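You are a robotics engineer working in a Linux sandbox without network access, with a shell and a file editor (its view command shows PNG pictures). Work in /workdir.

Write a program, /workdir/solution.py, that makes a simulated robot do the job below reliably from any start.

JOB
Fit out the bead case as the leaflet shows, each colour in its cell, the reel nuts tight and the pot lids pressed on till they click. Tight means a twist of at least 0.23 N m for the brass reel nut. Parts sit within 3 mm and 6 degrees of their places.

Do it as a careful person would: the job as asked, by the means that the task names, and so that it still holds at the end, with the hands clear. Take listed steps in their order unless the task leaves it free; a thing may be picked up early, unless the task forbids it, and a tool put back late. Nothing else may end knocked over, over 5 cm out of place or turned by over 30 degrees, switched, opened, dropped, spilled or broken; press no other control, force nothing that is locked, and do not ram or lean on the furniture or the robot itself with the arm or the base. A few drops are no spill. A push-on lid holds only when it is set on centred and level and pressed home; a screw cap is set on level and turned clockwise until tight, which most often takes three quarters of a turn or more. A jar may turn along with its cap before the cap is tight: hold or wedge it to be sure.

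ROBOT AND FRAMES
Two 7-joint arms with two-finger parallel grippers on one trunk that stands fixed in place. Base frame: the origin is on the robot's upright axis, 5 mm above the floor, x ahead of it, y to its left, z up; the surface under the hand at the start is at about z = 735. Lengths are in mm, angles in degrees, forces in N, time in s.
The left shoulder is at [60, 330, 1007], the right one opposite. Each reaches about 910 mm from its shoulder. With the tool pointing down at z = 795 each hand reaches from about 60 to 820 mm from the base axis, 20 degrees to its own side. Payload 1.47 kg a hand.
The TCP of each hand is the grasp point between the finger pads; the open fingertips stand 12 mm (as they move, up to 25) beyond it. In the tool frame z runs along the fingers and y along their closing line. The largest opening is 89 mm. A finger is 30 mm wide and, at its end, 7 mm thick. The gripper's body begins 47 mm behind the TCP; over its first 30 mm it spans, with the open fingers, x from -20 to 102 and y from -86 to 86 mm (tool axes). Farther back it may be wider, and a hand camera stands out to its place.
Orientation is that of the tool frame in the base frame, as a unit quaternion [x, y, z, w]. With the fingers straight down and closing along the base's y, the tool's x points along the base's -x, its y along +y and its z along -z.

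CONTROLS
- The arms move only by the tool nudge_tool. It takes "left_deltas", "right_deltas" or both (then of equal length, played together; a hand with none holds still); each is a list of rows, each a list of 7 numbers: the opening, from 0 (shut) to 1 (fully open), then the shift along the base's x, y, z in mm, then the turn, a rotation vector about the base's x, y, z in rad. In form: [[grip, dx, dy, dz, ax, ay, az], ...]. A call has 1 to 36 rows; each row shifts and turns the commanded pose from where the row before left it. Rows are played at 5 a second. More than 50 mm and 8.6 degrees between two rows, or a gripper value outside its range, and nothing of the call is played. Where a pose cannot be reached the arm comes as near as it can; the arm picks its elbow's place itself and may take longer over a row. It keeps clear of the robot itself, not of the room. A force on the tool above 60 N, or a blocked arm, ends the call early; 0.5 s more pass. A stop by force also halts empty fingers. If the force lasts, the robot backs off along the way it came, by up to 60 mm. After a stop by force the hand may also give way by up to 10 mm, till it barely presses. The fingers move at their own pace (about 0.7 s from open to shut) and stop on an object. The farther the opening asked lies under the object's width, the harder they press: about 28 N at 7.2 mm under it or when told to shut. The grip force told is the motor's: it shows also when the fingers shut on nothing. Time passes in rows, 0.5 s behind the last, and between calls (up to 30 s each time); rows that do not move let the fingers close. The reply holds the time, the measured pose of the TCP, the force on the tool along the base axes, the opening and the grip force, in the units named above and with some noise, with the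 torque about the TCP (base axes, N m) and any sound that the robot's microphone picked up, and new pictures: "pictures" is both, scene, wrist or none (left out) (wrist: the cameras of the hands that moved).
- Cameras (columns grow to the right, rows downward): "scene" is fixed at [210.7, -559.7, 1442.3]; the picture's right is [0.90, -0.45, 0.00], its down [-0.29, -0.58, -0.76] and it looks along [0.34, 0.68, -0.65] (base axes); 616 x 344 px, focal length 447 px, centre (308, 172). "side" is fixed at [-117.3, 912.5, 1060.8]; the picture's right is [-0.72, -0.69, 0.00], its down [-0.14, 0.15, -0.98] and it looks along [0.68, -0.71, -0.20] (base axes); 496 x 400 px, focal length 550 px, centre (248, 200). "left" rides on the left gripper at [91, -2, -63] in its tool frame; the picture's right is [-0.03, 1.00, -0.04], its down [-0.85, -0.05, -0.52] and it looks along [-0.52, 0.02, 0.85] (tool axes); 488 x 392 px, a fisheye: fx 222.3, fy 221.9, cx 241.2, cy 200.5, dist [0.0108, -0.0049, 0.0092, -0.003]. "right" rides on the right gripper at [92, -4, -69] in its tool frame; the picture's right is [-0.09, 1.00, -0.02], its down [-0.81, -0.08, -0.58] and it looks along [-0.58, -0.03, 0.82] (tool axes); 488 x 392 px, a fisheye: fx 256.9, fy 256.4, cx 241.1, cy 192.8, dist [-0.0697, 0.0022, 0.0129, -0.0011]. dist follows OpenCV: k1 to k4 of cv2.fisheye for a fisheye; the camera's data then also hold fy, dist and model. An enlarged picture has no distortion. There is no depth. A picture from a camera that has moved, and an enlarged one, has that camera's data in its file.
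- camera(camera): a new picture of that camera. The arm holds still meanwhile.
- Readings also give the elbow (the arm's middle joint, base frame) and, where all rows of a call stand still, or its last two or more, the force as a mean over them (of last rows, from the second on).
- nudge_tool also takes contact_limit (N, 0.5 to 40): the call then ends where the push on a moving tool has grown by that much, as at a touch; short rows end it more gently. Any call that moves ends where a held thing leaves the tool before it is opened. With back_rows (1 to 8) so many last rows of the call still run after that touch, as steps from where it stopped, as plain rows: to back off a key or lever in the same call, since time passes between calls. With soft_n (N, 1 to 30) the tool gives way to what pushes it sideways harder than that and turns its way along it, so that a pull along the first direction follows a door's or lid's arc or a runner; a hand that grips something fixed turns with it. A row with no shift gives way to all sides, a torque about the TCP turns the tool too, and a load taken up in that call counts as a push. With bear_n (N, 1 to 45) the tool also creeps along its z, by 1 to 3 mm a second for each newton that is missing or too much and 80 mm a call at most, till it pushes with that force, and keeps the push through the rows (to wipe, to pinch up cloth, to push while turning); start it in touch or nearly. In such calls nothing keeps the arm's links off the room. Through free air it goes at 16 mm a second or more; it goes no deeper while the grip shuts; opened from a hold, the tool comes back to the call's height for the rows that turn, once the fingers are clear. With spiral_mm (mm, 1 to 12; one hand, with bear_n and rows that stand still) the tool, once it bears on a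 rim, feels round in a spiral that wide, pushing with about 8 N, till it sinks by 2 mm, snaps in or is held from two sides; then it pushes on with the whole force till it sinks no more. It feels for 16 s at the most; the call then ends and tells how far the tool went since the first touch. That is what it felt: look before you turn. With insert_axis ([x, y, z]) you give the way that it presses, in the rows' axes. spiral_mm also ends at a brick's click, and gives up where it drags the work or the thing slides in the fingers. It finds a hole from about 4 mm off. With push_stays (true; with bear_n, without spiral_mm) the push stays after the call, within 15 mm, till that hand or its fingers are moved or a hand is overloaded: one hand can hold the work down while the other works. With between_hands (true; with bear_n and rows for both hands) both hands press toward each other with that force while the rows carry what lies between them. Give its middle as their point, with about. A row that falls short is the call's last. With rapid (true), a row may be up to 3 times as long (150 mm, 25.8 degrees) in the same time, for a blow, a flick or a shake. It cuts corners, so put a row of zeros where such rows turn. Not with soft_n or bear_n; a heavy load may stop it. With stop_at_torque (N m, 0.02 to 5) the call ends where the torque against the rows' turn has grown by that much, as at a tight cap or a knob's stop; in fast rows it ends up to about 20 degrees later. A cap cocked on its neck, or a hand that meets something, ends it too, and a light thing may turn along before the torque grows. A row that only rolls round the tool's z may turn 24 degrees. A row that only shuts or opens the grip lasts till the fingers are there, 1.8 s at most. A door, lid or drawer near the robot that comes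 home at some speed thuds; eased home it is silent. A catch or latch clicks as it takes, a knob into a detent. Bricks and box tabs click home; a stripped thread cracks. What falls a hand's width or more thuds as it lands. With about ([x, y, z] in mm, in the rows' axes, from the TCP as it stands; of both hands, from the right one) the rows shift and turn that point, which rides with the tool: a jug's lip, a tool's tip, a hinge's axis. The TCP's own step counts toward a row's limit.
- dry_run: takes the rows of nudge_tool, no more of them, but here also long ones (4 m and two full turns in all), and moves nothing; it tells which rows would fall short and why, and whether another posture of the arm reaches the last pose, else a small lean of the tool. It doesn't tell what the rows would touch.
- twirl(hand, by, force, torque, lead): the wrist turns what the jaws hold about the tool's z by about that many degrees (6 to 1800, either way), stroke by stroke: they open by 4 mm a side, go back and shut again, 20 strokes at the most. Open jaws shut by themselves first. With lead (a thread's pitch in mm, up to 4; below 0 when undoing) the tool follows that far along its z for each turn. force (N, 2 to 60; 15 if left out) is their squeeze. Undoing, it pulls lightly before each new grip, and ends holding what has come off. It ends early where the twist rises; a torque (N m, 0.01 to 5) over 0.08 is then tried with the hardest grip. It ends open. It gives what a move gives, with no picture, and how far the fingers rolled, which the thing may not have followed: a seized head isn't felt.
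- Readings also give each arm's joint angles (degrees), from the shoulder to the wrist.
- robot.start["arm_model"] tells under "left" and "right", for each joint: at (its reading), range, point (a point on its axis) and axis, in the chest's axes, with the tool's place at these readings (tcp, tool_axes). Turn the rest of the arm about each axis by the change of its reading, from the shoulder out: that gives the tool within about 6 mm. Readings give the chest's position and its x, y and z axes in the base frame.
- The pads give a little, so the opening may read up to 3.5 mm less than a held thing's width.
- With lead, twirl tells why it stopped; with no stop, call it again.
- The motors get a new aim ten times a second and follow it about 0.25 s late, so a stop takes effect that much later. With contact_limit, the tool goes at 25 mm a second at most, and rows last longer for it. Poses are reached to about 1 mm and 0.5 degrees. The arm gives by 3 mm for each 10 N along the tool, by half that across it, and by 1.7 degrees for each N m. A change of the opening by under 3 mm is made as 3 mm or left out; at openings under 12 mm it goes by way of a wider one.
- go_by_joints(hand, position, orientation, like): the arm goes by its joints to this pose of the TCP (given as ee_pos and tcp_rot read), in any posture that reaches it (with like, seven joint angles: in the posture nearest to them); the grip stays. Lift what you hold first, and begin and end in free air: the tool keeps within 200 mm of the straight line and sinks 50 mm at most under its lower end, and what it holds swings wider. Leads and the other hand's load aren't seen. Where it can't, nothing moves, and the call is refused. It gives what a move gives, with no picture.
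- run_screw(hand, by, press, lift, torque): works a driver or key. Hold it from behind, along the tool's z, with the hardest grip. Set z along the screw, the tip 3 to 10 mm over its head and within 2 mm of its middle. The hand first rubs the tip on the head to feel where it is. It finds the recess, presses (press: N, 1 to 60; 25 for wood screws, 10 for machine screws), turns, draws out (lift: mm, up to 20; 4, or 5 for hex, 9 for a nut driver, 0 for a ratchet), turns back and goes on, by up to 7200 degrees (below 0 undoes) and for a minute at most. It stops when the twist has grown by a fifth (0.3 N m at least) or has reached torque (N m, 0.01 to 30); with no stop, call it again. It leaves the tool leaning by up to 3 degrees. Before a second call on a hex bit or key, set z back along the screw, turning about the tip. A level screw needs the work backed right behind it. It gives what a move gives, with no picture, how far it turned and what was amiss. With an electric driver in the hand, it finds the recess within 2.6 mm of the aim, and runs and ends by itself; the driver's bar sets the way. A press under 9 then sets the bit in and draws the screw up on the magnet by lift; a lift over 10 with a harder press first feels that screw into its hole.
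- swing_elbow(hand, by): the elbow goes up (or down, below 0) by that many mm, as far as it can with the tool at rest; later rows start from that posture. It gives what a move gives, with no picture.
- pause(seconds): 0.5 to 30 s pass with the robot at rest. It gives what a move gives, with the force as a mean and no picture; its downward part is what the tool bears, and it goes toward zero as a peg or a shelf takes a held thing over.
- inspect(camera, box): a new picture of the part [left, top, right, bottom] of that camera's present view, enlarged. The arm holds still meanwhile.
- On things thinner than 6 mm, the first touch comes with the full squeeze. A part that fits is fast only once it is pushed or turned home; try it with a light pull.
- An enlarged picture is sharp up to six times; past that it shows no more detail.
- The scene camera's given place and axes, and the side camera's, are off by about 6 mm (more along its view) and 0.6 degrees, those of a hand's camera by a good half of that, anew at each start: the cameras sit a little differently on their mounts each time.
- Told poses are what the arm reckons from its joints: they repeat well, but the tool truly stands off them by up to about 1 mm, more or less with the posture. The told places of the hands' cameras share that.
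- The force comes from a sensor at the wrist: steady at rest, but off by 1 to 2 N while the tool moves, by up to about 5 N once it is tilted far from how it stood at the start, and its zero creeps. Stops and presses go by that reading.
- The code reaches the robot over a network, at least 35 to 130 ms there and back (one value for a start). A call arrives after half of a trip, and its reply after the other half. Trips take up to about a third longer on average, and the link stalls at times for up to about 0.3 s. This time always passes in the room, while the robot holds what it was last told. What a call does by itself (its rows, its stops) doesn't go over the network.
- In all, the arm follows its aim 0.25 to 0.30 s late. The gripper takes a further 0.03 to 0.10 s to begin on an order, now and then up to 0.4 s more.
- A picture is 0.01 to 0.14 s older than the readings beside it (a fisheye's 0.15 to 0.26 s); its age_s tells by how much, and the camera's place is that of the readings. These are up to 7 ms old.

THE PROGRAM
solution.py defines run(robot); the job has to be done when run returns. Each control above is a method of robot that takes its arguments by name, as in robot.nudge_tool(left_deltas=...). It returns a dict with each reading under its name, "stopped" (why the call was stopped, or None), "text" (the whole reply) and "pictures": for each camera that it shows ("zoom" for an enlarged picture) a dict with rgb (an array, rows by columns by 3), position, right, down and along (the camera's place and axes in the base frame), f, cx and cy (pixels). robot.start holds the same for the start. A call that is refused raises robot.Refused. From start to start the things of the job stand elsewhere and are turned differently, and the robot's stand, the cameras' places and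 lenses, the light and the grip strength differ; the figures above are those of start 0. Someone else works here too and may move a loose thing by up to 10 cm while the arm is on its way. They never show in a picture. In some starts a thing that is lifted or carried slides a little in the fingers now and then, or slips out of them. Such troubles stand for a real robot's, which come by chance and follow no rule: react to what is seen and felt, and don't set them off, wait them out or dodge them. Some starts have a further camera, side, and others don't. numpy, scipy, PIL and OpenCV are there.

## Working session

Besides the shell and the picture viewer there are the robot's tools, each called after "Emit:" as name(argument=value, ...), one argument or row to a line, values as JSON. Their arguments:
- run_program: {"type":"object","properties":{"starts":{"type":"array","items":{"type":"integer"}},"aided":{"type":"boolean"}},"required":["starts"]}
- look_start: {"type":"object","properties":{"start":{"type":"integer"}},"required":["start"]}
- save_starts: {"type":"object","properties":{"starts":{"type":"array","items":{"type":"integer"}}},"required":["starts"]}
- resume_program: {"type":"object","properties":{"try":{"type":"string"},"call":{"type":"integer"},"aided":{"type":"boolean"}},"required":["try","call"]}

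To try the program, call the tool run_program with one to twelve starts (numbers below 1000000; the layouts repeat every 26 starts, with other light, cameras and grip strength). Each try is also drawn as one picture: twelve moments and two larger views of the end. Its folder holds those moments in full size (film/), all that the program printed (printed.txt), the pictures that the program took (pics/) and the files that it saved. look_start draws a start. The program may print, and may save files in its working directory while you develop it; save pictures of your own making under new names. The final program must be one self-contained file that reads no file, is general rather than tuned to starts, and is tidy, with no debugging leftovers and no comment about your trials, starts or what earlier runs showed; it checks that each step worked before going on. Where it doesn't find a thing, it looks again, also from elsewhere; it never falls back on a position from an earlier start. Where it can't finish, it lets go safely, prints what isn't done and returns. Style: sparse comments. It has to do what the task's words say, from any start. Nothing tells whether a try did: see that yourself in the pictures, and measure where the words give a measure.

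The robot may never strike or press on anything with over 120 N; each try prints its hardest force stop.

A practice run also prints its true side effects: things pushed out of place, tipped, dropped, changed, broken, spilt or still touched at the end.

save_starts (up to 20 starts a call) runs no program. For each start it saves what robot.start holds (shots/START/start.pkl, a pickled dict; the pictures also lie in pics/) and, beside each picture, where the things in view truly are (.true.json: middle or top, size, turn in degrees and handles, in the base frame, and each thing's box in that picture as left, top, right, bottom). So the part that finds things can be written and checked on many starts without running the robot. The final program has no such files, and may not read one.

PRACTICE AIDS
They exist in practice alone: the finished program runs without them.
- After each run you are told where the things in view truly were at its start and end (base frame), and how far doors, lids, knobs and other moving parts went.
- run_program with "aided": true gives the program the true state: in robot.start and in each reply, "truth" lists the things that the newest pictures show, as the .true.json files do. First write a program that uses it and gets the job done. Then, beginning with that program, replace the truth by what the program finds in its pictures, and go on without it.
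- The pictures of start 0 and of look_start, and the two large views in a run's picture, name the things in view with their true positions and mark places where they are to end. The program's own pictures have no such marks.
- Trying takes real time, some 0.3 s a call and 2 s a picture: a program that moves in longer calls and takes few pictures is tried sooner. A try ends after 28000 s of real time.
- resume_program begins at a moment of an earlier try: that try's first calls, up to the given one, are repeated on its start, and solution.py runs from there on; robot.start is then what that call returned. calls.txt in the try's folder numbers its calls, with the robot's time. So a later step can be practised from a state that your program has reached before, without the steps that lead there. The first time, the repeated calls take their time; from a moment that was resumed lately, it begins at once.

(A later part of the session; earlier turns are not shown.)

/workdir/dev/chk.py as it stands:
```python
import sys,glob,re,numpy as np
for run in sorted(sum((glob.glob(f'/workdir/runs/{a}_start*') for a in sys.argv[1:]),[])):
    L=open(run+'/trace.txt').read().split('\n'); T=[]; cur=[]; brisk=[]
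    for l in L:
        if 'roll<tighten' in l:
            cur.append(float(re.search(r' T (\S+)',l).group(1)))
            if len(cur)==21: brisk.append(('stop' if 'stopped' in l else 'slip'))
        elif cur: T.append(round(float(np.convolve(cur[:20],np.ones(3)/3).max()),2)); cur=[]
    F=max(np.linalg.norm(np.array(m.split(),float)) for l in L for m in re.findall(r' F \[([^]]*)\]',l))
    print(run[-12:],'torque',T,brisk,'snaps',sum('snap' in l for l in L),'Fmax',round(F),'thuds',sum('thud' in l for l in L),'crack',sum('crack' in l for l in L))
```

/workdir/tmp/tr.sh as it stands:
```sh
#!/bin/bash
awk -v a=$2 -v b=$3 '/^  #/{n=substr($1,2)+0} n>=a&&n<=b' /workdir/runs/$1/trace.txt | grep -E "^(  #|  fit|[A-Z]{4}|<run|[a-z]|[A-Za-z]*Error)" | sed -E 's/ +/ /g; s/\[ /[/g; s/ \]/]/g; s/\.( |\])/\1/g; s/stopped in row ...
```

Emit:
run_program(
  starts=[115,116,117,118,119,120,121,122,123,124,125,112],
)

```text
start 115: the program ran to its end; ended at 1539 s after 1072 calls; force stops 0; side effects: none; picture: runs/045_start115/film.png
truly, at the start (base frame, mm): oak bead case middle [527.0, 81.0, 776.0], turned -99.0 degrees; long divider middle [683.0, 107.0, 769.0], turned -69.0 degrees; short divider middle [690.0, -71.0, 769.0], turned -173.0 degrees; short divider middle [695.0, -111.0, 769.0], turned -173.0 degrees; short divider middle [700.0, -151.0, 769.0], turned -173.0 degrees; green bead pot middle [625.0, 365.0, 776.0], turned -155.0 degrees; red bead pot middle [521.0, 329.0, 776.0], turned -162.0 degrees; yellow bead pot middle [724.0, -225.0, 776.0], turned -18.0 degrees; orange bead pot middle [477.0, 405.0, 776.0], turned 5.0 degrees; blue bead pot middle [661.0, 310.0, 776.0], turned -72.0 degrees; purple bead pot middle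 [502.0, -179.0, 776.0], turned 88.0 degrees; teal cord reel middle [342.0, 426.0, 766.0], turned -99.0 degrees; pink cord reel middle [402.0, 264.0, 766.0], turned -154.0 degrees; white pot lid middle [680.0, 499.0, 755.0], turned -14.0 degrees; white pot lid middle [393.0, 30.0, 755.0], turned -179.0 degrees; white pot lid middle [414.0, 360.0, 755.0], turned -108.0 degrees
truly, at the end (base frame, mm): oak bead case middle [527.0, 80.0, 776.0], turned -99.0 degrees; long divider middle [527.0, 80.0, 771.0], turned -99.0 degrees; short divider middle [536.0, 136.0, 771.0], turned 171.0 degrees; short divider middle [527.0, 80.0, 771.0], turned 171.0 degrees; short divider middle [518.0, 25.0, 771.0], turned 171.0 degrees; green bead pot middle [568.0, 158.0, 782.0], turned -179.0 degrees; red bead pot middle [558.0, 105.0, 782.0], turned 128.0 degrees; yellow bead pot middle [549.0, 48.0, 782.0], turned 17.0 degrees; orange bead pot middle [513.0, 168.0, 782.0], turned -64.0 degrees; blue bead pot middle [503.0, 112.0, 782.0], turned -95.0 degrees; purple bead pot middle [494.0, 58.0, 782.0], turned 169.0 degrees; teal cord reel middle [486.0, 2.0, 773.0], turned -152.0 degrees; pink cord reel middle [541.0, -7.0, 773.0], turned -179.0 degrees; white pot lid middle [513.0, 168.0, 806.0], turned -82.0 degrees; white pot lid middle [549.0, 48.0, 806.0], turned -98.0 degrees; white pot lid middle [568.0, 158.0, 806.0], turned -161.0 degrees
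Setback: the pot is not where it was
The bead case is fitted out.
t 1539.1 calls 1072

start 116: the program ran to its end; ended at 1686 s after 1185 calls; force stops 0; side effects: none; picture: runs/045_start116/film.png
truly, at the start (base frame, mm): oak bead case middle [518.0, -133.0, 777.0], turned -112.0 degrees; long divider middle [655.0, -154.0, 769.0], turned -102.0 degrees; short divider middle [605.0, -311.0, 769.0], turned 174.0 degrees; short divider middle [600.0, -356.0, 769.0], turned 174.0 degrees; short divider middle [595.0, -402.0, 769.0], turned 174.0 degrees; blue bead pot middle [708.0, 183.0, 777.0], turned -129.0 degrees; orange bead pot middle [523.0, -501.0, 777.0], turned 170.0 degrees; yellow bead pot middle [623.0, 59.0, 777.0], turned 5.0 degrees; purple bead pot middle [530.0, 249.0, 777.0], turned 37.0 degrees; red bead pot middle [344.0, -310.0, 777.0], turned 39.0 degrees; green bead pot middle [449.0, 79.0, 777.0], turned 11.0 degrees; teal cord reel middle [801.0, 131.0, 766.0], turned -72.0 degrees; pink cord reel middle [780.0, 50.0, 766.0], turned 172.0 degrees; white pot lid middle [441.0, 273.0, 753.0], turned -6.0 degrees; white pot lid middle [530.0, 163.0, 753.0], turned 4.0 degrees; white pot lid middle [377.0, -103.0, 753.0], turned 68.0 degrees
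truly, at the end (base frame, mm): oak bead case middle [517.0, -134.0, 777.0], turned -112.0 degrees; long divider middle [517.0, -134.0, 771.0], turned -112.0 degrees; short divider middle [540.0, -76.0, 771.0], turned 158.0 degrees; short divider middle [517.0, -134.0, 771.0], turned 158.0 degrees; short divider middle [493.0, -192.0, 771.0], turned 158.0 degrees; blue bead pot middle [582.0, -59.0, 784.0], turned 164.0 degrees; orange bead pot middle [557.0, -117.0, 784.0], turned -152.0 degrees; yellow bead pot middle [534.0, -175.0, 784.0], turned -12.0 degrees; purple bead pot middle [523.0, -36.0, 784.0], turned -12.0 degrees; red bead pot middle [499.0, -94.0, 784.0], turned 61.0 degrees; green bead pot middle [476.0, -152.0, 784.0], turned -27.0 degrees; teal cord reel middle [452.0, -209.0, 773.0], turned -153.0 degrees; pink cord reel middle [511.0, -233.0, 773.0], turned 119.0 degrees; white pot lid middle [499.0, -94.0, 811.0], turned -58.0 degrees; white pot lid middle [582.0, -59.0, 811.0], turned -18.0 degrees; white pot lid middle [534.0, -175.0, 811.0], turned 46.0 degrees
Setback: the short divider has slipped out of the fingers
Setback: no nut for this place is to be seen
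Setback: the pot has slipped out of the fingers
The bead case is fitted out.
t 1686.1 calls 1185

start 117: the program ran to its end; ended at 2052 s after 1167 calls; force stops 0; side effects: none; picture: runs/045_start117/film.png
truly, at the start (base frame, mm): oak bead case middle [613.0, 130.0, 764.0], turned 100.0 degrees; long divider middle [756.0, 119.0, 752.0], turned -95.0 degrees; short divider middle [743.0, -111.0, 757.0], turned -175.0 degrees; short divider middle [747.0, -151.0, 757.0], turned -175.0 degrees; short divider middle [750.0, -191.0, 757.0], turned -175.0 degrees; orange bead pot middle [604.0, -132.0, 764.0], turned 20.0 degrees; purple bead pot middle [895.0, 362.0, 764.0], turned -61.0 degrees; yellow bead pot middle [534.0, 292.0, 764.0], turned 141.0 degrees; red bead pot middle [477.0, 278.0, 764.0], turned 26.0 degrees; green bead pot middle [794.0, 390.0, 764.0], turned 98.0 degrees; blue bead pot middle [523.0, 43.0, 764.0], turned -67.0 degrees; teal cord reel middle [735.0, 405.0, 754.0], turned 179.0 degrees; pink cord reel middle [543.0, -170.0, 754.0], turned -14.0 degrees; white pot lid middle [807.0, 462.0, 743.0], turned -80.0 degrees; white pot lid middle [620.0, 354.0, 743.0], turned -118.0 degrees; white pot lid middle [520.0, 449.0, 743.0], turned 103.0 degrees
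truly, at the end (base frame, mm): oak bead case middle [612.0, 132.0, 764.0], turned 101.0 degrees; long divider middle [612.0, 132.0, 759.0], turned -79.0 degrees; short divider middle [623.0, 78.0, 759.0], turned -169.0 degrees; short divider middle [612.0, 132.0, 759.0], turned -169.0 degrees; short divider middle [602.0, 187.0, 759.0], turned -169.0 degrees; orange bead pot middle [510.0, -135.0, 764.0], turned 26.0 degrees; purple bead pot middle [895.0, 362.0, 764.0], turned -61.0 degrees; yellow bead pot middle [579.0, 155.0, 770.0], turned 77.0 degrees; red bead pot middle [477.0, 278.0, 764.0], turned 26.0 degrees; green bead pot middle [794.0, 390.0, 764.0], turned 98.0 degrees; blue bead pot middle [590.0, 100.0, 770.0], turned -144.0 degrees; teal cord reel middle [624.0, 219.0, 761.0], turned 159.0 degrees; pink cord reel middle [569.0, 210.0, 761.0], turned -33.0 degrees; white pot lid middle [807.0, 462.0, 743.0], turned -80.0 degrees; white pot lid middle [620.0, 354.0, 743.0], turned -118.0 degrees; white pot lid middle [520.0, 449.0, 743.0], turned 103.0 degrees
Setback: the nut has slipped out of the fingers
Setback: no pot for this place is to be seen
Setback: the pot has slipped out of the fingers
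Setback: the fingers do not get at the pot
Setback: the fingers do not get at the pot
Setback: the fingers do not get at the pot
Setback: the pot is not where it was
Setback: the fingers do not get at the pot
Setback: the pot is in the way of the other hand
Setback: the fingers do not get at the pot
Not done: pot in back cell 1, pot in front cell 3, pot in front cell 2, pot in front cell 1, lid in back cell 3, lid in back cell 2, lid in back cell 1, lid in front cell 3, lid in front cell 2, lid in front cell 1
t 2051.7 calls 1167

start 118: the program ran to its end; ended at 1515 s after 1066 calls; force stops 0; side effects: none; picture: runs/045_start118/film.png
truly, at the start (base frame, mm): oak bead case middle [508.0, 83.0, 775.0], turned 83.0 degrees; long divider middle [673.0, 139.0, 767.0], turned -81.0 degrees; short divider middle [669.0, -79.0, 767.0], turned -166.0 degrees; short divider middle [680.0, -121.0, 767.0], turned -166.0 degrees; short divider middle [691.0, -163.0, 767.0], turned -166.0 degrees; purple bead pot middle [553.0, 421.0, 775.0], turned 86.0 degrees; green bead pot middle [462.0, 520.0, 775.0], turned 97.0 degrees; yellow bead pot middle [736.0, 201.0, 775.0], turned -99.0 degrees; orange bead pot middle [440.0, 263.0, 775.0], turned -12.0 degrees; red bead pot middle [443.0, -245.0, 775.0], turned 132.0 degrees; blue bead pot middle [762.0, -32.0, 775.0], turned -81.0 degrees; teal cord reel middle [718.0, 456.0, 764.0], turned 178.0 degrees; pink cord reel middle [642.0, 383.0, 764.0], turned 121.0 degrees; white pot lid middle [525.0, -107.0, 752.0], turned -134.0 degrees; white pot lid middle [393.0, 352.0, 752.0], turned -63.0 degrees; white pot lid middle [463.0, 355.0, 752.0], turned 123.0 degrees
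truly, at the end (base frame, mm): oak bead case middle [508.0, 87.0, 775.0], turned 83.0 degrees; long divider middle [507.0, 87.0, 769.0], turned -97.0 degrees; short divider middle [500.0, 28.0, 769.0], turned 173.0 degrees; short divider middle [508.0, 88.0, 769.0], turned 173.0 degrees; short divider middle [515.0, 148.0, 769.0], turned 173.0 degrees; purple bead pot middle [467.0, 1.0, 782.0], turned 4.0 degrees; green bead pot middle [474.0, 62.0, 782.0], turned 1.0 degrees; yellow bead pot middle [481.0, 121.0, 782.0], turned -90.0 degrees; orange bead pot middle [526.0, -4.0, 782.0], turned -18.0 degrees; red bead pot middle [534.0, 53.0, 782.0], turned 155.0 degrees; blue bead pot middle [541.0, 113.0, 782.0], turned -75.0 degrees; teal cord reel middle [549.0, 174.0, 771.0], turned 143.0 degrees; pink cord reel middle [489.0, 181.0, 771.0], turned 98.0 degrees; white pot lid middle [474.0, 62.0, 807.0], turned -111.0 degrees; white pot lid middle [534.0, 53.0, 807.0], turned -25.0 degrees; white pot lid middle [541.0, 113.0, 807.0], turned 131.0 degrees
Setback: the pot is not where it was
The bead case is fitted out.
t 1514.9 calls 1066

start 119: the program ran to its end; ended at 1521 s after 1013 calls; force stops 0; side effects: none; picture: runs/045_start119/film.png
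truly, at the start (base frame, mm): oak bead case middle [504.0, 6.0, 773.0], turned -84.0 degrees; long divider middle [710.0, 6.0, 760.0], turned -127.0 degrees; short divider middle [528.0, -225.0, 765.0], turned -152.0 degrees; short divider middle [548.0, -263.0, 765.0], turned -152.0 degrees; short divider middle [567.0, -301.0, 765.0], turned -152.0 degrees; orange bead pot middle [468.0, 261.0, 772.0], turned -19.0 degrees; purple bead pot middle [560.0, 285.0, 772.0], turned -97.0 degrees; yellow bead pot middle [734.0, 199.0, 772.0], turned -31.0 degrees; red bead pot middle [655.0, -340.0, 772.0], turned 124.0 degrees; green bead pot middle [477.0, 350.0, 772.0], turned -162.0 degrees; blue bead pot middle [519.0, 196.0, 772.0], turned -143.0 degrees; teal cord reel middle [374.0, -118.0, 762.0], turned -141.0 degrees; pink cord reel middle [557.0, 379.0, 762.0], turned 56.0 degrees; white pot lid middle [649.0, 363.0, 750.0], turned 7.0 degrees; white pot lid middle [649.0, 274.0, 750.0], turned 91.0 degrees; white pot lid middle [425.0, 432.0, 750.0], turned -117.0 degrees
truly, at the end (base frame, mm): oak bead case middle [504.0, 7.0, 773.0], turned -84.0 degrees; long divider middle [504.0, 7.0, 767.0], turned -84.0 degrees; short divider middle [498.0, 66.0, 767.0], turned -174.0 degrees; short divider middle [504.0, 7.0, 767.0], turned -174.0 degrees; short divider middle [510.0, -52.0, 767.0], turned -175.0 degrees; orange bead pot middle [525.0, 100.0, 779.0], turned -59.0 degrees; purple bead pot middle [530.0, 40.0, 779.0], turned -152.0 degrees; yellow bead pot middle [536.0, -20.0, 779.0], turned -56.0 degrees; red bead pot middle [466.0, 94.0, 779.0], turned 174.0 degrees; green bead pot middle [472.0, 33.0, 779.0], turned 158.0 degrees; blue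 bead pot middle [477.0, -25.0, 779.0], turned -167.0 degrees; teal cord reel middle [483.0, -83.0, 769.0], turned -120.0 degrees; pink cord reel middle [542.0, -79.0, 769.0], turned 16.0 degrees; white pot lid middle [525.0, 100.0, 805.0], turned -33.0 degrees; white pot lid middle [530.0, 40.0, 805.0], turned 52.0 degrees; white pot lid middle [466.0, 94.0, 805.0], turned -142.0 degrees
The bead case is fitted out.
t 1520.7 calls 1013

start 120: the program ran to its end; ended at 1532 s after 1072 calls; force stops 0; side effects: none; picture: runs/045_start120/film.png
truly, at the start (base frame, mm): oak bead case middle [599.0, -5.0, 778.0], turned -83.0 degrees; long divider middle [730.0, -64.0, 770.0], turned -96.0 degrees; short divider middle [669.0, -244.0, 770.0], turned 177.0 degrees; short divider middle [686.0, -288.0, 770.0], turned 177.0 degrees; short divider middle [669.0, -331.0, 770.0], turned 177.0 degrees; green bead pot middle [759.0, 135.0, 777.0], turned -96.0 degrees; red bead pot middle [675.0, 245.0, 777.0], turned 123.0 degrees; yellow bead pot middle [501.0, -135.0, 777.0], turned 158.0 degrees; orange bead pot middle [801.0, 6.0, 777.0], turned 33.0 degrees; blue bead pot middle [461.0, 175.0, 777.0], turned -136.0 degrees; purple bead pot middle [601.0, 407.0, 777.0], turned -45.0 degrees; teal cord reel middle [428.0, -144.0, 767.0], turned -120.0 degrees; pink cord reel middle [856.0, 267.0, 767.0], turned 8.0 degrees; white pot lid middle [522.0, 380.0, 755.0], turned 55.0 degrees; white pot lid middle [563.0, 285.0, 755.0], turned -14.0 degrees; white pot lid middle [484.0, 295.0, 755.0], turned 59.0 degrees
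truly, at the end (base frame, mm): oak bead case middle [597.0, -6.0, 778.0], turned -84.0 degrees; long divider middle [596.0, -6.0, 772.0], turned -84.0 degrees; short divider middle [590.0, 53.0, 772.0], turned -174.0 degrees; short divider middle [596.0, -7.0, 772.0], turned -174.0 degrees; short divider middle [603.0, -66.0, 772.0], turned -174.0 degrees; green bead pot middle [617.0, 86.0, 785.0], turned -164.0 degrees; red bead pot middle [623.0, 26.0, 785.0], turned 84.0 degrees; yellow bead pot middle [629.0, -33.0, 785.0], turned -165.0 degrees; orange bead pot middle [557.0, 79.0, 785.0], turned 24.0 degrees; blue bead pot middle [563.0, 20.0, 785.0], turned -160.0 degrees; purple bead pot middle [569.0, -39.0, 785.0], turned -99.0 degrees; teal cord reel middle [577.0, -98.0, 774.0], turned -114.0 degrees; pink cord reel middle [636.0, -93.0, 774.0], turned -15.0 degrees; white pot lid middle [563.0, 20.0, 810.0], turned 17.0 degrees; white pot lid middle [623.0, 26.0, 810.0], turned -53.0 degrees; white pot lid middle [617.0, 86.0, 810.0], turned 20.0 degrees
The bead case is fitted out.
t 1532.2 calls 1072

start 121: the program ran to its end; ended at 1498 s after 1016 calls; force stops 0; side effects: none; picture: runs/045_start121/film.png
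truly, at the start (base frame, mm): oak bead case middle [602.0, -44.0, 759.0], turned -110.0 degrees; long divider middle [762.0, -71.0, 747.0], turned -95.0 degrees; short divider middle [671.0, -279.0, 752.0], turned 175.0 degrees; short divider middle [667.0, -321.0, 752.0], turned 175.0 degrees; short divider middle [663.0, -363.0, 752.0], turned 175.0 degrees; green bead pot middle [499.0, 7.0, 759.0], turned -94.0 degrees; red bead pot middle [449.0, -200.0, 759.0], turned -177.0 degrees; yellow bead pot middle [615.0, 177.0, 759.0], turned 7.0 degrees; orange bead pot middle [705.0, 317.0, 759.0], turned 109.0 degrees; blue bead pot middle [811.0, 222.0, 759.0], turned -15.0 degrees; purple bead pot middle [561.0, -256.0, 759.0], turned -96.0 degrees; teal cord reel middle [625.0, 334.0, 749.0], turned 37.0 degrees; pink cord reel middle [743.0, 200.0, 749.0], turned 11.0 degrees; white pot lid middle [750.0, -242.0, 737.0], turned -41.0 degrees; white pot lid middle [888.0, 204.0, 737.0], turned -22.0 degrees; white pot lid middle [636.0, 257.0, 737.0], turned 165.0 degrees
truly, at the end (base frame, mm): oak bead case middle [601.0, -46.0, 759.0], turned -109.0 degrees; long divider middle [601.0, -46.0, 754.0], turned -109.0 degrees; short divider middle [621.0, 9.0, 754.0], turned 161.0 degrees; short divider middle [602.0, -46.0, 754.0], turned 161.0 degrees; short divider middle [583.0, -101.0, 754.0], turned 161.0 degrees; green bead pot middle [657.0, 26.0, 766.0], turned -144.0 degrees; red bead pot middle [638.0, -28.0, 766.0], turned 148.0 degrees; yellow bead pot middle [619.0, -83.0, 766.0], turned -73.0 degrees; orange bead pot middle [603.0, 46.0, 766.0], turned 45.0 degrees; blue bead pot middle [583.0, -9.0, 766.0], turned 26.0 degrees; purple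 bead pot middle [564.0, -65.0, 766.0], turned -85.0 degrees; teal cord reel middle [546.0, -119.0, 755.0], turned -10.0 degrees; pink cord reel middle [600.0, -137.0, 755.0], turned 34.0 degrees; white pot lid middle [638.0, -28.0, 790.0], turned -60.0 degrees; white pot lid middle [603.0, 46.0, 790.0], turned -41.0 degrees; white pot lid middle [657.0, 26.0, 790.0], turned 101.0 degrees
The bead case is fitted out.
t 1498.0 calls 1016

start 122: the program ran to its end; ended at 1746 s after 1289 calls; force stops 0; side effects: none; picture: runs/045_start122/film.png
truly, at the start (base frame, mm): oak bead case middle [553.0, 218.0, 767.0], turned -86.0 degrees; long divider middle [699.0, 304.0, 759.0], turned -111.0 degrees; short divider middle [638.0, 36.0, 759.0], turned 172.0 degrees; short divider middle [632.0, -8.0, 759.0], turned 172.0 degrees; short divider middle [626.0, -52.0, 759.0], turned 172.0 degrees; orange bead pot middle [532.0, 418.0, 766.0], turned 29.0 degrees; green bead pot middle [358.0, 364.0, 766.0], turned -157.0 degrees; yellow bead pot middle [461.0, -104.0, 766.0], turned 5.0 degrees; blue bead pot middle [439.0, 580.0, 766.0], turned -85.0 degrees; purple bead pot middle [522.0, 593.0, 766.0], turned -135.0 degrees; red bead pot middle [418.0, 376.0, 766.0], turned -46.0 degrees; pink cord reel middle [459.0, 5.0, 756.0], turned 120.0 degrees; teal cord reel middle [511.0, 505.0, 756.0], turned -163.0 degrees; white pot lid middle [320.0, 555.0, 744.0], turned -15.0 degrees; white pot lid middle [802.0, 491.0, 744.0], turned -132.0 degrees; white pot lid middle [683.0, 132.0, 744.0], turned -142.0 degrees
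truly, at the end (base frame, mm): oak bead case middle [553.0, 215.0, 767.0], turned -86.0 degrees; long divider middle [552.0, 215.0, 761.0], turned 94.0 degrees; short divider middle [548.0, 276.0, 761.0], turned -176.0 degrees; short divider middle [552.0, 215.0, 761.0], turned -176.0 degrees; short divider middle [557.0, 154.0, 761.0], turned -176.0 degrees; orange bead pot middle [575.0, 309.0, 774.0], turned -28.0 degrees; green bead pot middle [580.0, 248.0, 774.0], turned 147.0 degrees; yellow bead pot middle [586.0, 187.0, 774.0], turned 9.0 degrees; blue bead pot middle [514.0, 305.0, 774.0], turned -155.0 degrees; purple bead pot middle [520.0, 243.0, 774.0], turned 154.0 degrees; red bead pot middle [524.0, 181.0, 774.0], turned -86.0 degrees; pink cord reel middle [530.0, 120.0, 763.0], turned 122.0 degrees; teal cord reel middle [591.0, 126.0, 763.0], turned 108.0 degrees; white pot lid middle [520.0, 243.0, 800.0], turned 4.0 degrees; white pot lid middle [514.0, 305.0, 800.0], turned -99.0 degrees; white pot lid middle [586.0, 187.0, 800.0], turned -77.0 degrees
Setback: the short divider does not go in
Setback: the short divider has shifted in the fingers
Setback: the fingers do not get at the reel
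The bead case is fitted out.
t 1746.3 calls 1289

start 123: the program ran to its end; ended at 1444 s after 1037 calls; force stops 0; side effects: none; picture: runs/045_start123/film.png
truly, at the start (base frame, mm): oak bead case middle [516.0, 203.0, 765.0], turned -78.0 degrees; long divider middle [630.0, 210.0, 757.0], turned -81.0 degrees; short divider middle [619.0, 66.0, 752.0], turned -175.0 degrees; short divider middle [612.0, -4.0, 757.0], turned 1.0 degrees; short divider middle [612.0, -48.0, 757.0], turned -180.0 degrees; red bead pot middle [782.0, -88.0, 765.0], turned 162.0 degrees; purple bead pot middle [366.0, 219.0, 765.0], turned -69.0 degrees; yellow bead pot middle [656.0, 365.0, 765.0], turned 45.0 degrees; orange bead pot middle [417.0, 424.0, 765.0], turned -82.0 degrees; green bead pot middle [584.0, 436.0, 765.0], turned -77.0 degrees; blue bead pot middle [596.0, 576.0, 765.0], turned -55.0 degrees; teal cord reel middle [396.0, -112.0, 754.0], turned 48.0 degrees; pink cord reel middle [647.0, 518.0, 754.0], turned 8.0 degrees; white pot lid middle [304.0, 513.0, 742.0], turned -135.0 degrees; white pot lid middle [326.0, 434.0, 742.0], turned -33.0 degrees; white pot lid middle [320.0, 344.0, 742.0], turned -56.0 degrees
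truly, at the end (base frame, mm): oak bead case middle [515.0, 200.0, 765.0], turned -79.0 degrees; long divider middle [515.0, 201.0, 759.0], turned -79.0 degrees; short divider middle [503.0, 260.0, 759.0], turned -169.0 degrees; short divider middle [515.0, 200.0, 759.0], turned 11.0 degrees; short divider middle [526.0, 141.0, 759.0], turned -169.0 degrees; red bead pot middle [527.0, 294.0, 772.0], turned -157.0 degrees; purple bead pot middle [538.0, 236.0, 772.0], turned -104.0 degrees; yellow bead pot middle [549.0, 176.0, 772.0], turned 56.0 degrees; orange bead pot middle [467.0, 285.0, 772.0], turned -132.0 degrees; green bead pot middle [478.0, 225.0, 772.0], turned -126.0 degrees; blue bead pot middle [490.0, 165.0, 772.0], turned -118.0 degrees; teal cord reel middle [503.0, 105.0, 761.0], turned 72.0 degrees; pink cord reel middle [562.0, 117.0, 761.0], turned -26.0 degrees; white pot lid middle [478.0, 225.0, 798.0], turned 162.0 degrees; white pot lid middle [527.0, 294.0, 798.0], turned -42.0 degrees; white pot lid middle [538.0, 236.0, 798.0], turned -90.0 degrees
The bead case is fitted out.
t 1444.1 calls 1037

start 124: the program ran to its end; ended at 1801 s after 1287 calls; force stops 0; side effects: none; picture: runs/045_start124/film.png
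truly, at the start (base frame, mm): oak bead case middle [527.0, -37.0, 776.0], turned -68.0 degrees; long divider middle [685.0, 12.0, 764.0], turned -89.0 degrees; short divider middle [677.0, -210.0, 769.0], turned -138.0 degrees; short divider middle [705.0, -240.0, 769.0], turned -138.0 degrees; short divider middle [732.0, -270.0, 769.0], turned -138.0 degrees; orange bead pot middle [550.0, 409.0, 776.0], turned 86.0 degrees; purple bead pot middle [607.0, -372.0, 776.0], turned -119.0 degrees; yellow bead pot middle [427.0, -186.0, 776.0], turned 19.0 degrees; red bead pot middle [450.0, 324.0, 776.0], turned -1.0 degrees; green bead pot middle [665.0, 405.0, 776.0], turned -45.0 degrees; blue bead pot middle [668.0, 182.0, 776.0], turned 4.0 degrees; teal cord reel middle [678.0, 283.0, 766.0], turned -113.0 degrees; pink cord reel middle [438.0, 238.0, 766.0], turned -168.0 degrees; white pot lid middle [414.0, -51.0, 755.0], turned -151.0 degrees; white pot lid middle [343.0, 148.0, 755.0], turned -44.0 degrees; white pot lid middle [491.0, 190.0, 755.0], turned 46.0 degrees
truly, at the end (base frame, mm): oak bead case middle [528.0, -40.0, 776.0], turned -68.0 degrees; long divider middle [528.0, -40.0, 771.0], turned -68.0 degrees; short divider middle [507.0, 12.0, 771.0], turned -158.0 degrees; short divider middle [528.0, -40.0, 771.0], turned -158.0 degrees; short divider middle [549.0, -91.0, 771.0], turned -158.0 degrees; orange bead pot middle [522.0, 49.0, 782.0], turned 18.0 degrees; purple bead pot middle [543.0, -2.0, 782.0], turned -23.0 degrees; yellow bead pot middle [564.0, -55.0, 782.0], turned 100.0 degrees; red bead pot middle [471.0, 29.0, 782.0], turned -24.0 degrees; green bead pot middle [491.0, -22.0, 782.0], turned -69.0 degrees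; blue bead pot middle [512.0, -74.0, 782.0], turned -6.0 degrees; teal cord reel middle [533.0, -128.0, 773.0], turned -135.0 degrees; pink cord reel middle [585.0, -107.0, 773.0], turned -131.0 degrees; white pot lid middle [564.0, -55.0, 806.0], turned -174.0 degrees; white pot lid middle [491.0, -22.0, 806.0], turned -57.0 degrees; white pot lid middle [522.0, 49.0, 806.0], turned 38.0 degrees
Setback: the short divider is not where it was
Setback: the short divider has slipped out of the fingers
Setback: the lid has slipped out of the fingers
The bead case is fitted out.
t 1800.5 calls 1287

start 125: the program ran to its end; ended at 1568 s after 1057 calls; force stops 0; side effects: none; picture: runs/045_start125/film.png
truly, at the start (base frame, mm): oak bead case middle [531.0, 119.0, 776.0], turned -75.0 degrees; long divider middle [634.0, 160.0, 768.0], turned -76.0 degrees; short divider middle [684.0, -35.0, 768.0], turned 170.0 degrees; short divider middle [676.0, -79.0, 768.0], turned 170.0 degrees; short divider middle [668.0, -123.0, 768.0], turned 170.0 degrees; orange bead pot middle [701.0, 315.0, 776.0], turned 158.0 degrees; purple bead pot middle [369.0, 133.0, 776.0], turned 140.0 degrees; yellow bead pot middle [466.0, 403.0, 776.0], turned -70.0 degrees; red bead pot middle [650.0, 372.0, 776.0], turned 56.0 degrees; green bead pot middle [317.0, 282.0, 776.0], turned -80.0 degrees; blue bead pot middle [668.0, -229.0, 776.0], turned -131.0 degrees; teal cord reel middle [353.0, 426.0, 765.0], turned 11.0 degrees; pink cord reel middle [709.0, 168.0, 765.0], turned 48.0 degrees; white pot lid middle [273.0, 440.0, 753.0], turned 16.0 degrees; white pot lid middle [702.0, 251.0, 753.0], turned 171.0 degrees; white pot lid middle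 [568.0, 496.0, 753.0], turned 160.0 degrees
truly, at the end (base frame, mm): oak bead case middle [531.0, 119.0, 776.0], turned -75.0 degrees; long divider middle [531.0, 119.0, 770.0], turned -75.0 degrees; short divider middle [516.0, 179.0, 770.0], turned -166.0 degrees; short divider middle [531.0, 119.0, 770.0], turned -165.0 degrees; short divider middle [546.0, 60.0, 770.0], turned -166.0 degrees; orange bead pot middle [538.0, 217.0, 783.0], turned 158.0 degrees; purple bead pot middle [553.0, 157.0, 783.0], turned 110.0 degrees; yellow bead pot middle [568.0, 97.0, 783.0], turned -116.0 degrees; red bead pot middle [478.0, 202.0, 783.0], turned 10.0 degrees; green bead pot middle [493.0, 141.0, 783.0], turned -80.0 degrees; blue bead pot middle [509.0, 82.0, 783.0], turned -86.0 degrees; teal cord reel middle [524.0, 22.0, 773.0], turned -5.0 degrees; pink cord reel middle [585.0, 37.0, 773.0], turned 93.0 degrees; white pot lid middle [493.0, 141.0, 809.0], turned -45.0 degrees; white pot lid middle [553.0, 157.0, 809.0], turned -175.0 degrees; white pot lid middle [538.0, 217.0, 809.0], turned 160.0 degrees
Setback: the nut is not where it was
The bead case is fitted out.
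t 1568.3 calls 1057

start 112: the program ran to its end; ended at 1702 s after 1116 calls; force stops 0; side effects: none; picture: runs/045_start112/film.png
truly, at the start (base frame, mm): oak bead case middle [651.0, 4.0, 757.0], turned -89.0 degrees; long divider middle [777.0, -35.0, 750.0], turned -104.0 degrees; short divider middle [732.0, -181.0, 750.0], turned 173.0 degrees; short divider middle [728.0, -221.0, 750.0], turned 174.0 degrees; short divider middle [724.0, -261.0, 750.0], turned 174.0 degrees; blue bead pot middle [716.0, 383.0, 756.0], turned -59.0 degrees; orange bead pot middle [549.0, 95.0, 756.0], turned 91.0 degrees; yellow bead pot middle [628.0, 245.0, 756.0], turned -174.0 degrees; purple bead pot middle [840.0, -73.0, 756.0], turned 42.0 degrees; red bead pot middle [747.0, -381.0, 756.0], turned 14.0 degrees; green bead pot middle [511.0, 300.0, 756.0], turned 92.0 degrees; teal cord reel middle [704.0, 192.0, 747.0], turned 121.0 degrees; pink cord reel middle [547.0, -102.0, 747.0], turned -38.0 degrees; white pot lid middle [875.0, 155.0, 736.0], turned -147.0 degrees; white pot lid middle [734.0, 247.0, 736.0], turned -177.0 degrees; white pot lid middle [869.0, 406.0, 736.0], turned -31.0 degrees
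truly, at the end (base frame, mm): oak bead case middle [650.0, 4.0, 757.0], turned -90.0 degrees; long divider middle [650.0, 4.0, 751.0], turned -90.0 degrees; short divider middle [650.0, 59.0, 751.0], turned -180.0 degrees; short divider middle [650.0, 4.0, 751.0], turned 180.0 degrees; short divider middle [650.0, -51.0, 751.0], turned -180.0 degrees; blue bead pot middle [678.0, 88.0, 763.0], turned -118.0 degrees; orange bead pot middle [678.0, 32.0, 763.0], turned 16.0 degrees; yellow bead pot middle [678.0, -24.0, 763.0], turned 127.0 degrees; purple bead pot middle [623.0, 87.0, 763.0], turned 43.0 degrees; red bead pot middle [622.0, 31.0, 763.0], turned 59.0 degrees; green bead pot middle [622.0, -24.0, 763.0], turned 48.0 degrees; teal cord reel middle [623.0, -78.0, 753.0], turned 89.0 degrees; pink cord reel middle [678.0, -78.0, 753.0], turned -36.0 degrees; white pot lid middle [678.0, 88.0, 786.0], turned -175.0 degrees; white pot lid middle [678.0, 32.0, 786.0], turned 138.0 degrees; white pot lid middle [622.0, 31.0, 786.0], turned -47.0 degrees
The bead case is fitted out.
t 1702.3 calls 1116
```

```bash
cd /workdir && python dev/chk.py 045 | cut -c4-; for r in runs/045_start*; do grep -E "keep_pressing" $r/trace.txt | sed -E 's/.*F \[ *([-0-9.]+) +([-0-9.]+) +([-0-9.]+) *\].*/\3/' | tr '\n' ' '; done; echo; awk '/^  #/{n=$1} /^TROUBLE|^STEP pot|fit study|^loose/{print n,$0}' runs/045_start117/trace.txt | sed -E "s/ +/ /g; s/array//g; s/\('lid', \(\[[^]]*\]\)\),? ?//g; s/, /,/g; s/\.,/,/g" | cut -c1-170 | sed -n 7,40p
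```

```text
_start112 torque [0.24, 0.24] ['slip', 'slip'] snaps 6 Fmax 20 thuds 0 crack 0
_start115 torque [0.31, 0.33] [] snaps 6 Fmax 23 thuds 0 crack 0
_start116 torque [0.3, 0.31] [] snaps 6 Fmax 41 thuds 0 crack 0
_start117 torque [0.31, 0.32] ['stop'] snaps 0 Fmax 18 thuds 0 crack 0
_start118 torque [0.28, 0.3] ['stop', 'stop'] snaps 6 Fmax 34 thuds 0 crack 0
_start119 torque [0.35, 0.36] [] snaps 6 Fmax 19 thuds 0 crack 0
_start120 torque [0.36, 0.34] [] snaps 6 Fmax 25 thuds 0 crack 0
_start121 torque [0.34, 0.36] [] snaps 6 Fmax 20 thuds 0 crack 0
_start122 torque [0.25, 0.24] ['slip', 'slip'] snaps 6 Fmax 20 thuds 0 crack 0
_start123 torque [0.29, 0.3] ['stop'] snaps 6 Fmax 25 thuds 0 crack 0
_start124 torque [0.31, 0.35] [] snaps 6 Fmax 36 thuds 0 crack 0
_start125 torque [0.43, 0.32] [] snaps 6 Fmax 40 thuds 0 crack 0
14.2 14.3 11.8 13.3 12.5 13.9 14.1 14. 13.8 14. 12.9 14.1 14.3 13.3 12.7 12. 12.4 13.8 13.8 13.1 13.9 12.3 15. 12.8 
#643 STEP pot in back cell 2 644
#643 TROUBLE Lost no pot for this place is to be seen
#689 fit study<seek pot [688,690] share 0.61 d [-1.22 0.6 0.6 ] [ 0.82 2.03 -0. ] at [522.09 42.86 735.58]
#689 loose [('pot',([794,389,737.])),('pot',([ 605,-133,737.])),('pot',([478,277,737.])),('pot',([522,43,736.]))]
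#689 STEP pot in back cell 2 690
#719 STEP pot in back cell 1 720
#735 TROUBLE Lost the pot has slipped out of the fingers
#784 fit study<seek pot [783,785] share 0.42 d [ -4.05 -2.74 -10.75] [-0. 1.94 -2.98] at [776.72 51.03 743.25]
#784 fit study<seek pot [783,785] share 0.51 d [-5.9 0.41 -0.84] [0. 2.97 1.41] at [777.72 56.81 742.09]
#784 loose [('pot',([476,278,737.])),('pot',([794,388,737.])),('pot',([ 607,-149,737.])),('pot',([778,57,742.]))]
#784 STEP pot in back cell 1 785
#784 TROUBLE Blocked the fingers do not get at the pot
#843 fit study<seek pot [842,844] share 0.49 d [-1.17 -3.07 -6.51] [-0. -1.17 0.12] at [755.17 169.19 738.45]
#843 fit study<seek pot [842,844] share 0.49 d [ 0.16 -0.06 -0.09] [-0. -0.52 -0.09] at [755.24 169.35 738.36]
#843 loose [('pot',([478,277,737.])),('pot',([ 607,-149,736.])),('pot',([794,389,737.])),('pot',([755,169,738.]))]
#843 STEP pot in back cell 1 844
#857 TROUBLE Blocked the fingers do not get at the pot
#916 fit study<seek pot [915,917] share 0.51 d [-1.02 -3.57 -2.25] [-0. -0.8 -0.9] at [726.78 108.7 738.8 ]
#916 fit study<seek pot [915,917] share 0.49 d [ 0.08 -0.01 -0.13] [ 0. -0.08 0.02] at [726.8 108.79 738.67]
#916 loose [('pot',([476,278,737.])),('pot',([794,389,737.])),('pot',([ 607,-149,737.])),('pot',([727,109,739.]))]
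#916 STEP pot in back cell 1 917
#932 TROUBLE Blocked the fingers do not get at the pot
#985 fit study<seek pot [984,986] share 0.61 d [-0.09 0.48 0.75] [ 0.68 -0.31 -0. ] at [ 607.51 -148.12 735.69]
#985 loose [('pot',([476,277,737.])),('pot',([794,389,737.])),('pot',([ 608,-148,736.]))]
#985 STEP pot in back cell 1 986
#989 TROUBLE Lost the pot is not where it was
#1039 fit study<seek pot [1038,1040] share 0.29 d [-0.66 -7.86 -5.84] [-0. 4.35 -0.44] at [748.4 177.85 728.55]
#1039 fit study<seek pot [1038,1040] share 0.27 d [ 3.23 -1.48 -6.71] [-0. -0.58 -1.38] at [747.03 179.45 721.25]
#1039 loose [('pot',([ 509,-135,737.])),('pot',([477,278,736.])),('pot',([794,389,737.])),('pot',([747,179,721.]))]
#1039 STEP pot in back cell 1 1040
#1048 TROUBLE Blocked the fingers do not get at the pot
#1104 fit study<seek pot [1103,1105] share 0.36 d [-5.07 2.58 -2.89] [0. 0.36 1. ] at [739.09 117.88 735.47]
#1104 fit study<seek pot [1103,1105] share 0.32 d [-2.11 -0.24 -5.92] [0. 7.94 0.78] at [739.08 115.59 729.61]
#1104 loose [('pot',([476,278,737.])),('pot',([794,389,737.])),('pot',([ 511,-135,737.])),('pot',([739,116,730.]))]
```

```bash
cd /workdir && tmp/tr.sh 045_start117 728 738 170; tmp/tr.sh 045_start117 783 796 170;  tmp/tr.sh 045_start117 845 866 170; ls runs/045_start117/pics | sed -n 1,3p; cat dev/crop.py | head -20; cat dev/at.py | head -20
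```

```text
 #728 t1180 R ease<grip<pick [604.6 -131.8 817.3] [14.9 0] F [0 0.7 1.1] T 0.04 o 56.1
 #729 t1181 R ease<grip<pick [605.9 -132 817.3] [15.4 0] F [-0.1 1.1 0.9] T 0.04 o 56.1
 #730 t1182 R ease<grip<pick [605 -131.8 816.6] [14.9 0.3] F [0.1 0.8 0.8] T 0.03 o 56.1
 #731 t1185 R lower<grip<pick [605.3 -132 793.8] [14.9 0.2] F [-0.1 0.7 1] T 0.03 o 56.1
 #732 t1186 R rest<jaws<grip [605.4 -132.1 794.1] [14.9 0.2] F [-0.3 0.8 1.7] T 0.03 o 43.1 g 22.1
 #733 t1187 R pick<do_step [605.1 -132.2 800.6] [14.9 0.2] F [0.1 0.6 0.6] T 0.03 o 43.1
 #734 t1188 R pick<do_step [605.2 -131.5 830.6] [14.9 0.2] F [-0.1 0.6 0] T 0.04 o 43.1
 #735 t1190 R go<travel<line_up [605.1 -122.3 882.5] [18.2 0.2] F [0 0.6 0.9] T 0.04 o 34.1 stopped in row 5 (right hand): the held thing left the tool
TROUBLE Lost the pot has slipped out of the fingers
 #736 t1192 R withdraw<free_hands<recover [604.7 -122.3 917.7] [18.2 0.1] F [-0.3 0.6 0.5] T 0.04 o 34.1
 #737 t1193 R rise<park<free_hands [604.7 -122.1 1000.6] [18.2 0.1] F [-0.2 1 0.8] T 0.03 o 34.1
 #738 t1197 R go<park<park [329.6 -560.6 1070.1] [-39.8 -0.1] F [0.2 0.7 0.6] T 0.03 o 34.1
 #784 t1284 L go<travel<study [696.4 86.9 916.4] [87.1 -0.2] F [0.4 0.8 0.5] T 0.01 o 74.7
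 fit study<seek pot [783, 785] share 0.42 d [-4.05 -2.74 -10.75] [0 1.94 -2.98] at [776.72 51.03 743.25]
 fit study<seek pot [783, 785] share 0.51 d [-5.9 0.41 -0.84] [0 2.97 1.41] at [777.72 56.81 742.09]
loose [('pot', array([476., 278., 737])), ('pot', array([794., 388., 737])), ('pot', array([607., -149., 737])), ('lid', array([551., -267., 737])), ('lid', array([520., 
STEP pot in back cell 1 785
TROUBLE Blocked the fingers do not get at the pot
 #786 t1286 L withdraw<free_hands<recover [695.9 87 951.2] [87.1 -0.2] F [0.1 0.4 -0.2] T -0.01 o 74.7
 #787 t1287 L rise<park<free_hands [669.3 97.5 998.9] [87.1 -0.2] F [0.1 1 0.2] T 0.0 o 74.7
 #788 t1291 L go<park<park [330 560 1069.1] [40.1 0.3] F [0.5 0.4 0.2] T -0.01 o 74.7
 #789 t1293 L park<park<free_hands [330.3 559.6 1029.4] [40 0] F [0.4 0.7 0.2] T 0.01 o 74.7
 #790 t1298 L go<travel<drag [779.2 56.9 901] [-20.7 19.7] F [0.2 0.6 0.1] T -0.04 o 0.0
 #791 t1302 L feel<drag<recover [781.2 57.1 817.9] [-20.7 19.7] F [0.5 0.6 0.5] T -0.05 o 0.0
 #792 t1310 L drag<recover<recover [780.7 57 781.6] [-20.7 19.7] F [0.3 0.6 0] T -0.03 o 0.0
 #793 t1312 L drag<recover<recover [781.3 57.2 777.3] [-20.7 19.7] F [0.1 1.1 0.9] T -0.04 o 0.0 TOUCH8
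 #794 t1316 L drag<recover<recover [744.8 78.4 777.4] [-20.7 20] F [0.8 0.2 4.6] T -0.04 o 0.0
 #795 t1317 L let_up<withdraw<drag [744.4 78.6 777.4] [-20.7 20] F [0.1 0.7 1.1] T -0.03 o 0.0
 #796 t1318 L withdraw<drag<recover [744.4 78.3 812.3] [-20.7 20] F [0 0.7 0] T -0.04 o 0.0
 #845 t1419 L go<travel<grip [732.4 162.6 877] [-95.5 9.7] F [0.1 0.6 0.3] T 0.01 o 66.0
 fit grip<pick pot [846] share 0.61 d [-1.18 -0.19 0] [0 0 0.34] at [755.33 168.16 738.33]
 #847 t1421 L go<grip<pick [753.8 156.9 814.3] [-95 9.7] F [0.1 0.6 0.1] T 0.01 o 56.1
 fit grip<pick pot [848] share 0.52 d [-0.04 -1.13 -1.38] [0 0 0.09] at [756.46 168.06 736.96]
 fit grip<pick pot [846, 848] share 0.37 d [-0.38 -0.3 -0.06] [0 0 0.03] at [755.6 167.76 738.26]
 #849 t1422 L ease<grip<pick [753.7 157 811.9] [-95 9.7] F [0.2 0.9 0.3] T 0.0 o 56.1
 #850 t1423 L ease<grip<pick [755.1 157.9 811.1] [-94.4 10.3] F [0 0.7 0.4] T 0.01 o 56.1
 #851 t1424 L ease<grip<pick [753.8 156.4 810.9] [-94.7 9.8] F [0.3 0.5 0.8] T -0.01 o 56.1
 #852 t1425 L ease<grip<pick [755 157.6 810.3] [-94.7 9.7] F [-0.2 0.7 0.2] T 0.01 o 56.1
 #853 t1426 L ease<grip<pick [753.7 157.2 809.2] [-94.7 10.3] F [0.2 0.8 0.3] T 0.02 o 56.1
 #854 t1426 L ease<grip<pick [754.5 157.2 809.1] [-94.7 9.9] F [0 0.9 0.1] T 0.02 o 56.1
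 #855 t1430 L lower<grip<pick [754.4 157.6 777] [-94.7 9.8] F [0.1 0.8 0.7] T 0.01 o 56.1
 #856 t1431 L lower<grip<pick [754.4 157.4 775.9] [-94.7 9.8] F [0.1 0.7 0.5] T 0.01 o 56.1
 #857 t1432 L rest<jaws<grip [754.6 157.4 776.3] [-94.7 9.8] F [0.2 0.7 0.5] T 0.01 o 34.1 g 0.1
TROUBLE Blocked the fingers do not get at the pot
 #858 t1434 L withdraw<free_hands<recover [754.8 157.1 811.2] [-94.7 9.8] F [-0.1 0.9 0.2] T 0.0 o 34.1
 #859 t1435 L rise<park<free_hands [700.3 167.1 997.9] [-94.7 9.8] F [0.1 0.8 -0.6] T 0.0 o 34.1
 #860 t1440 L go<park<park [329.1 559.8 1069.5] [40.1 -0.1] F [0.4 0.8 0.3] T 0.0 o 34.1
 #861 t1441 L park<park<free_hands [330.2 560.4 1029.9] [40.2 -0.1] F [0.4 0.9 0.2] T 0.02 o 34.1
 #862 t1446 L go<travel<drag [763.5 164.7 896.6] [-13.4 10.2] F [-0.2 0.8 0.4] T -0.02 o 0.0
 #863 t1450 L feel<drag<recover [763.1 164.7 812.9] [-13.4 10] F [0.4 0.7 0.4] T -0.01 o 0.0
 #864 t1458 L drag<recover<recover [763.4 164.8 776.7] [-13.4 10] F [0.2 0.7 0.4] T 0.0 o 0.0
 #865 t1459 L drag<recover<recover [763.4 164.8 776.2] [-13.4 10] F [0.2 0.7 1] T 0.0 o 0.0 TOUCH3
 #866 t1463 L drag<recover<recover [741.6 203.9 775.9] [-13.4 10.2] F [0.5 0.4 3.1] T -0.01 o 0.0
000_left.json
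000_left.png
000_right.json
exec(open('/workdir/dev/off.py').read())
# crop.py size cols run:n[r|f],..   crops round the fitted part (f: first fit, r: raw)
ims=[]; S=int(sys.argv[1])
for a in sys.argv[3:]:
    run,ns=a.split(':'); D,V=load(run); V={v.n:v for v in V}
    for n in ns.split(','):
        raw=n.endswith('r'); k0=0 if n.endswith('f') else -1; n=int(n.rstrip('rf')); v=V[n]; f=[f for f in D['fits'] if f['views'][-1:]==[n] and f['kind']!='case'][k0]
        P=Part(f['kind'],f['pos'],0,f['colour']); ax=f['axes']*D['scale']; E=P.edges(np.linalg.solve(ax,v.pos-P.pos)); X=P.pos+E[:,:3]@ax.T; px=v.project(X)[seen(v,X)]
        c=(px.min(0)+px.max(0))/2; h=np.ptp(px,axis=0).max()*float(os.environ.get('M',.7)); k=S/(2*h)
        im=cv2.warpAffine(v.rgb,np.array([[k,0,S/2-k*c[0]],[0,k,S/2-k*c[1]]]),(S,S),flags=cv2.INTER_CUBIC); im=np.clip(im*float(os.environ.get('G',1.1)),0,255).astype(np.uint8)
        if not raw: dots(im,(px-c)*k+S/2,(255,0,0),1)
        ims.append(label(im,f"{run[-2:]} #{n} {v.tag} {f['share']:.2f}"))
tile(ims,int(sys.argv[2]))
exec(open('/workdir/dev/off.py').read())
ims=[]
for a in sys.argv[1:]:
    run,x,y,r,*n=a.split(','); D,V=load(run); c=np.array([float(x),float(y),job_at(D).bench.level+15]); r=float(r)
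    V=[v for v in V if not n or v.n<=int(n[0])][-30:]
    vs=sorted([v for v in V if seen(v,c+0.6*r*circle(8)).all()],key=lambda v:norm(v.pos-c))
    vs=[vs[0],next((v for v in vs if norm(v.pos-vs[0].pos)>100),vs[0])]
    for v in vs:
        p=v.project(c).astype(int); q=int(r*v.f/norm(v.pos-c))
        ims.append(label(cv2.resize(cv2.getRectSubPix(v.rgb,(2*q,2*q),tuple(map(float,p))),(300,300),interpolation=cv2.INTER_CUBIC),f'{run} {v.n}'))
tile(ims,4)
```

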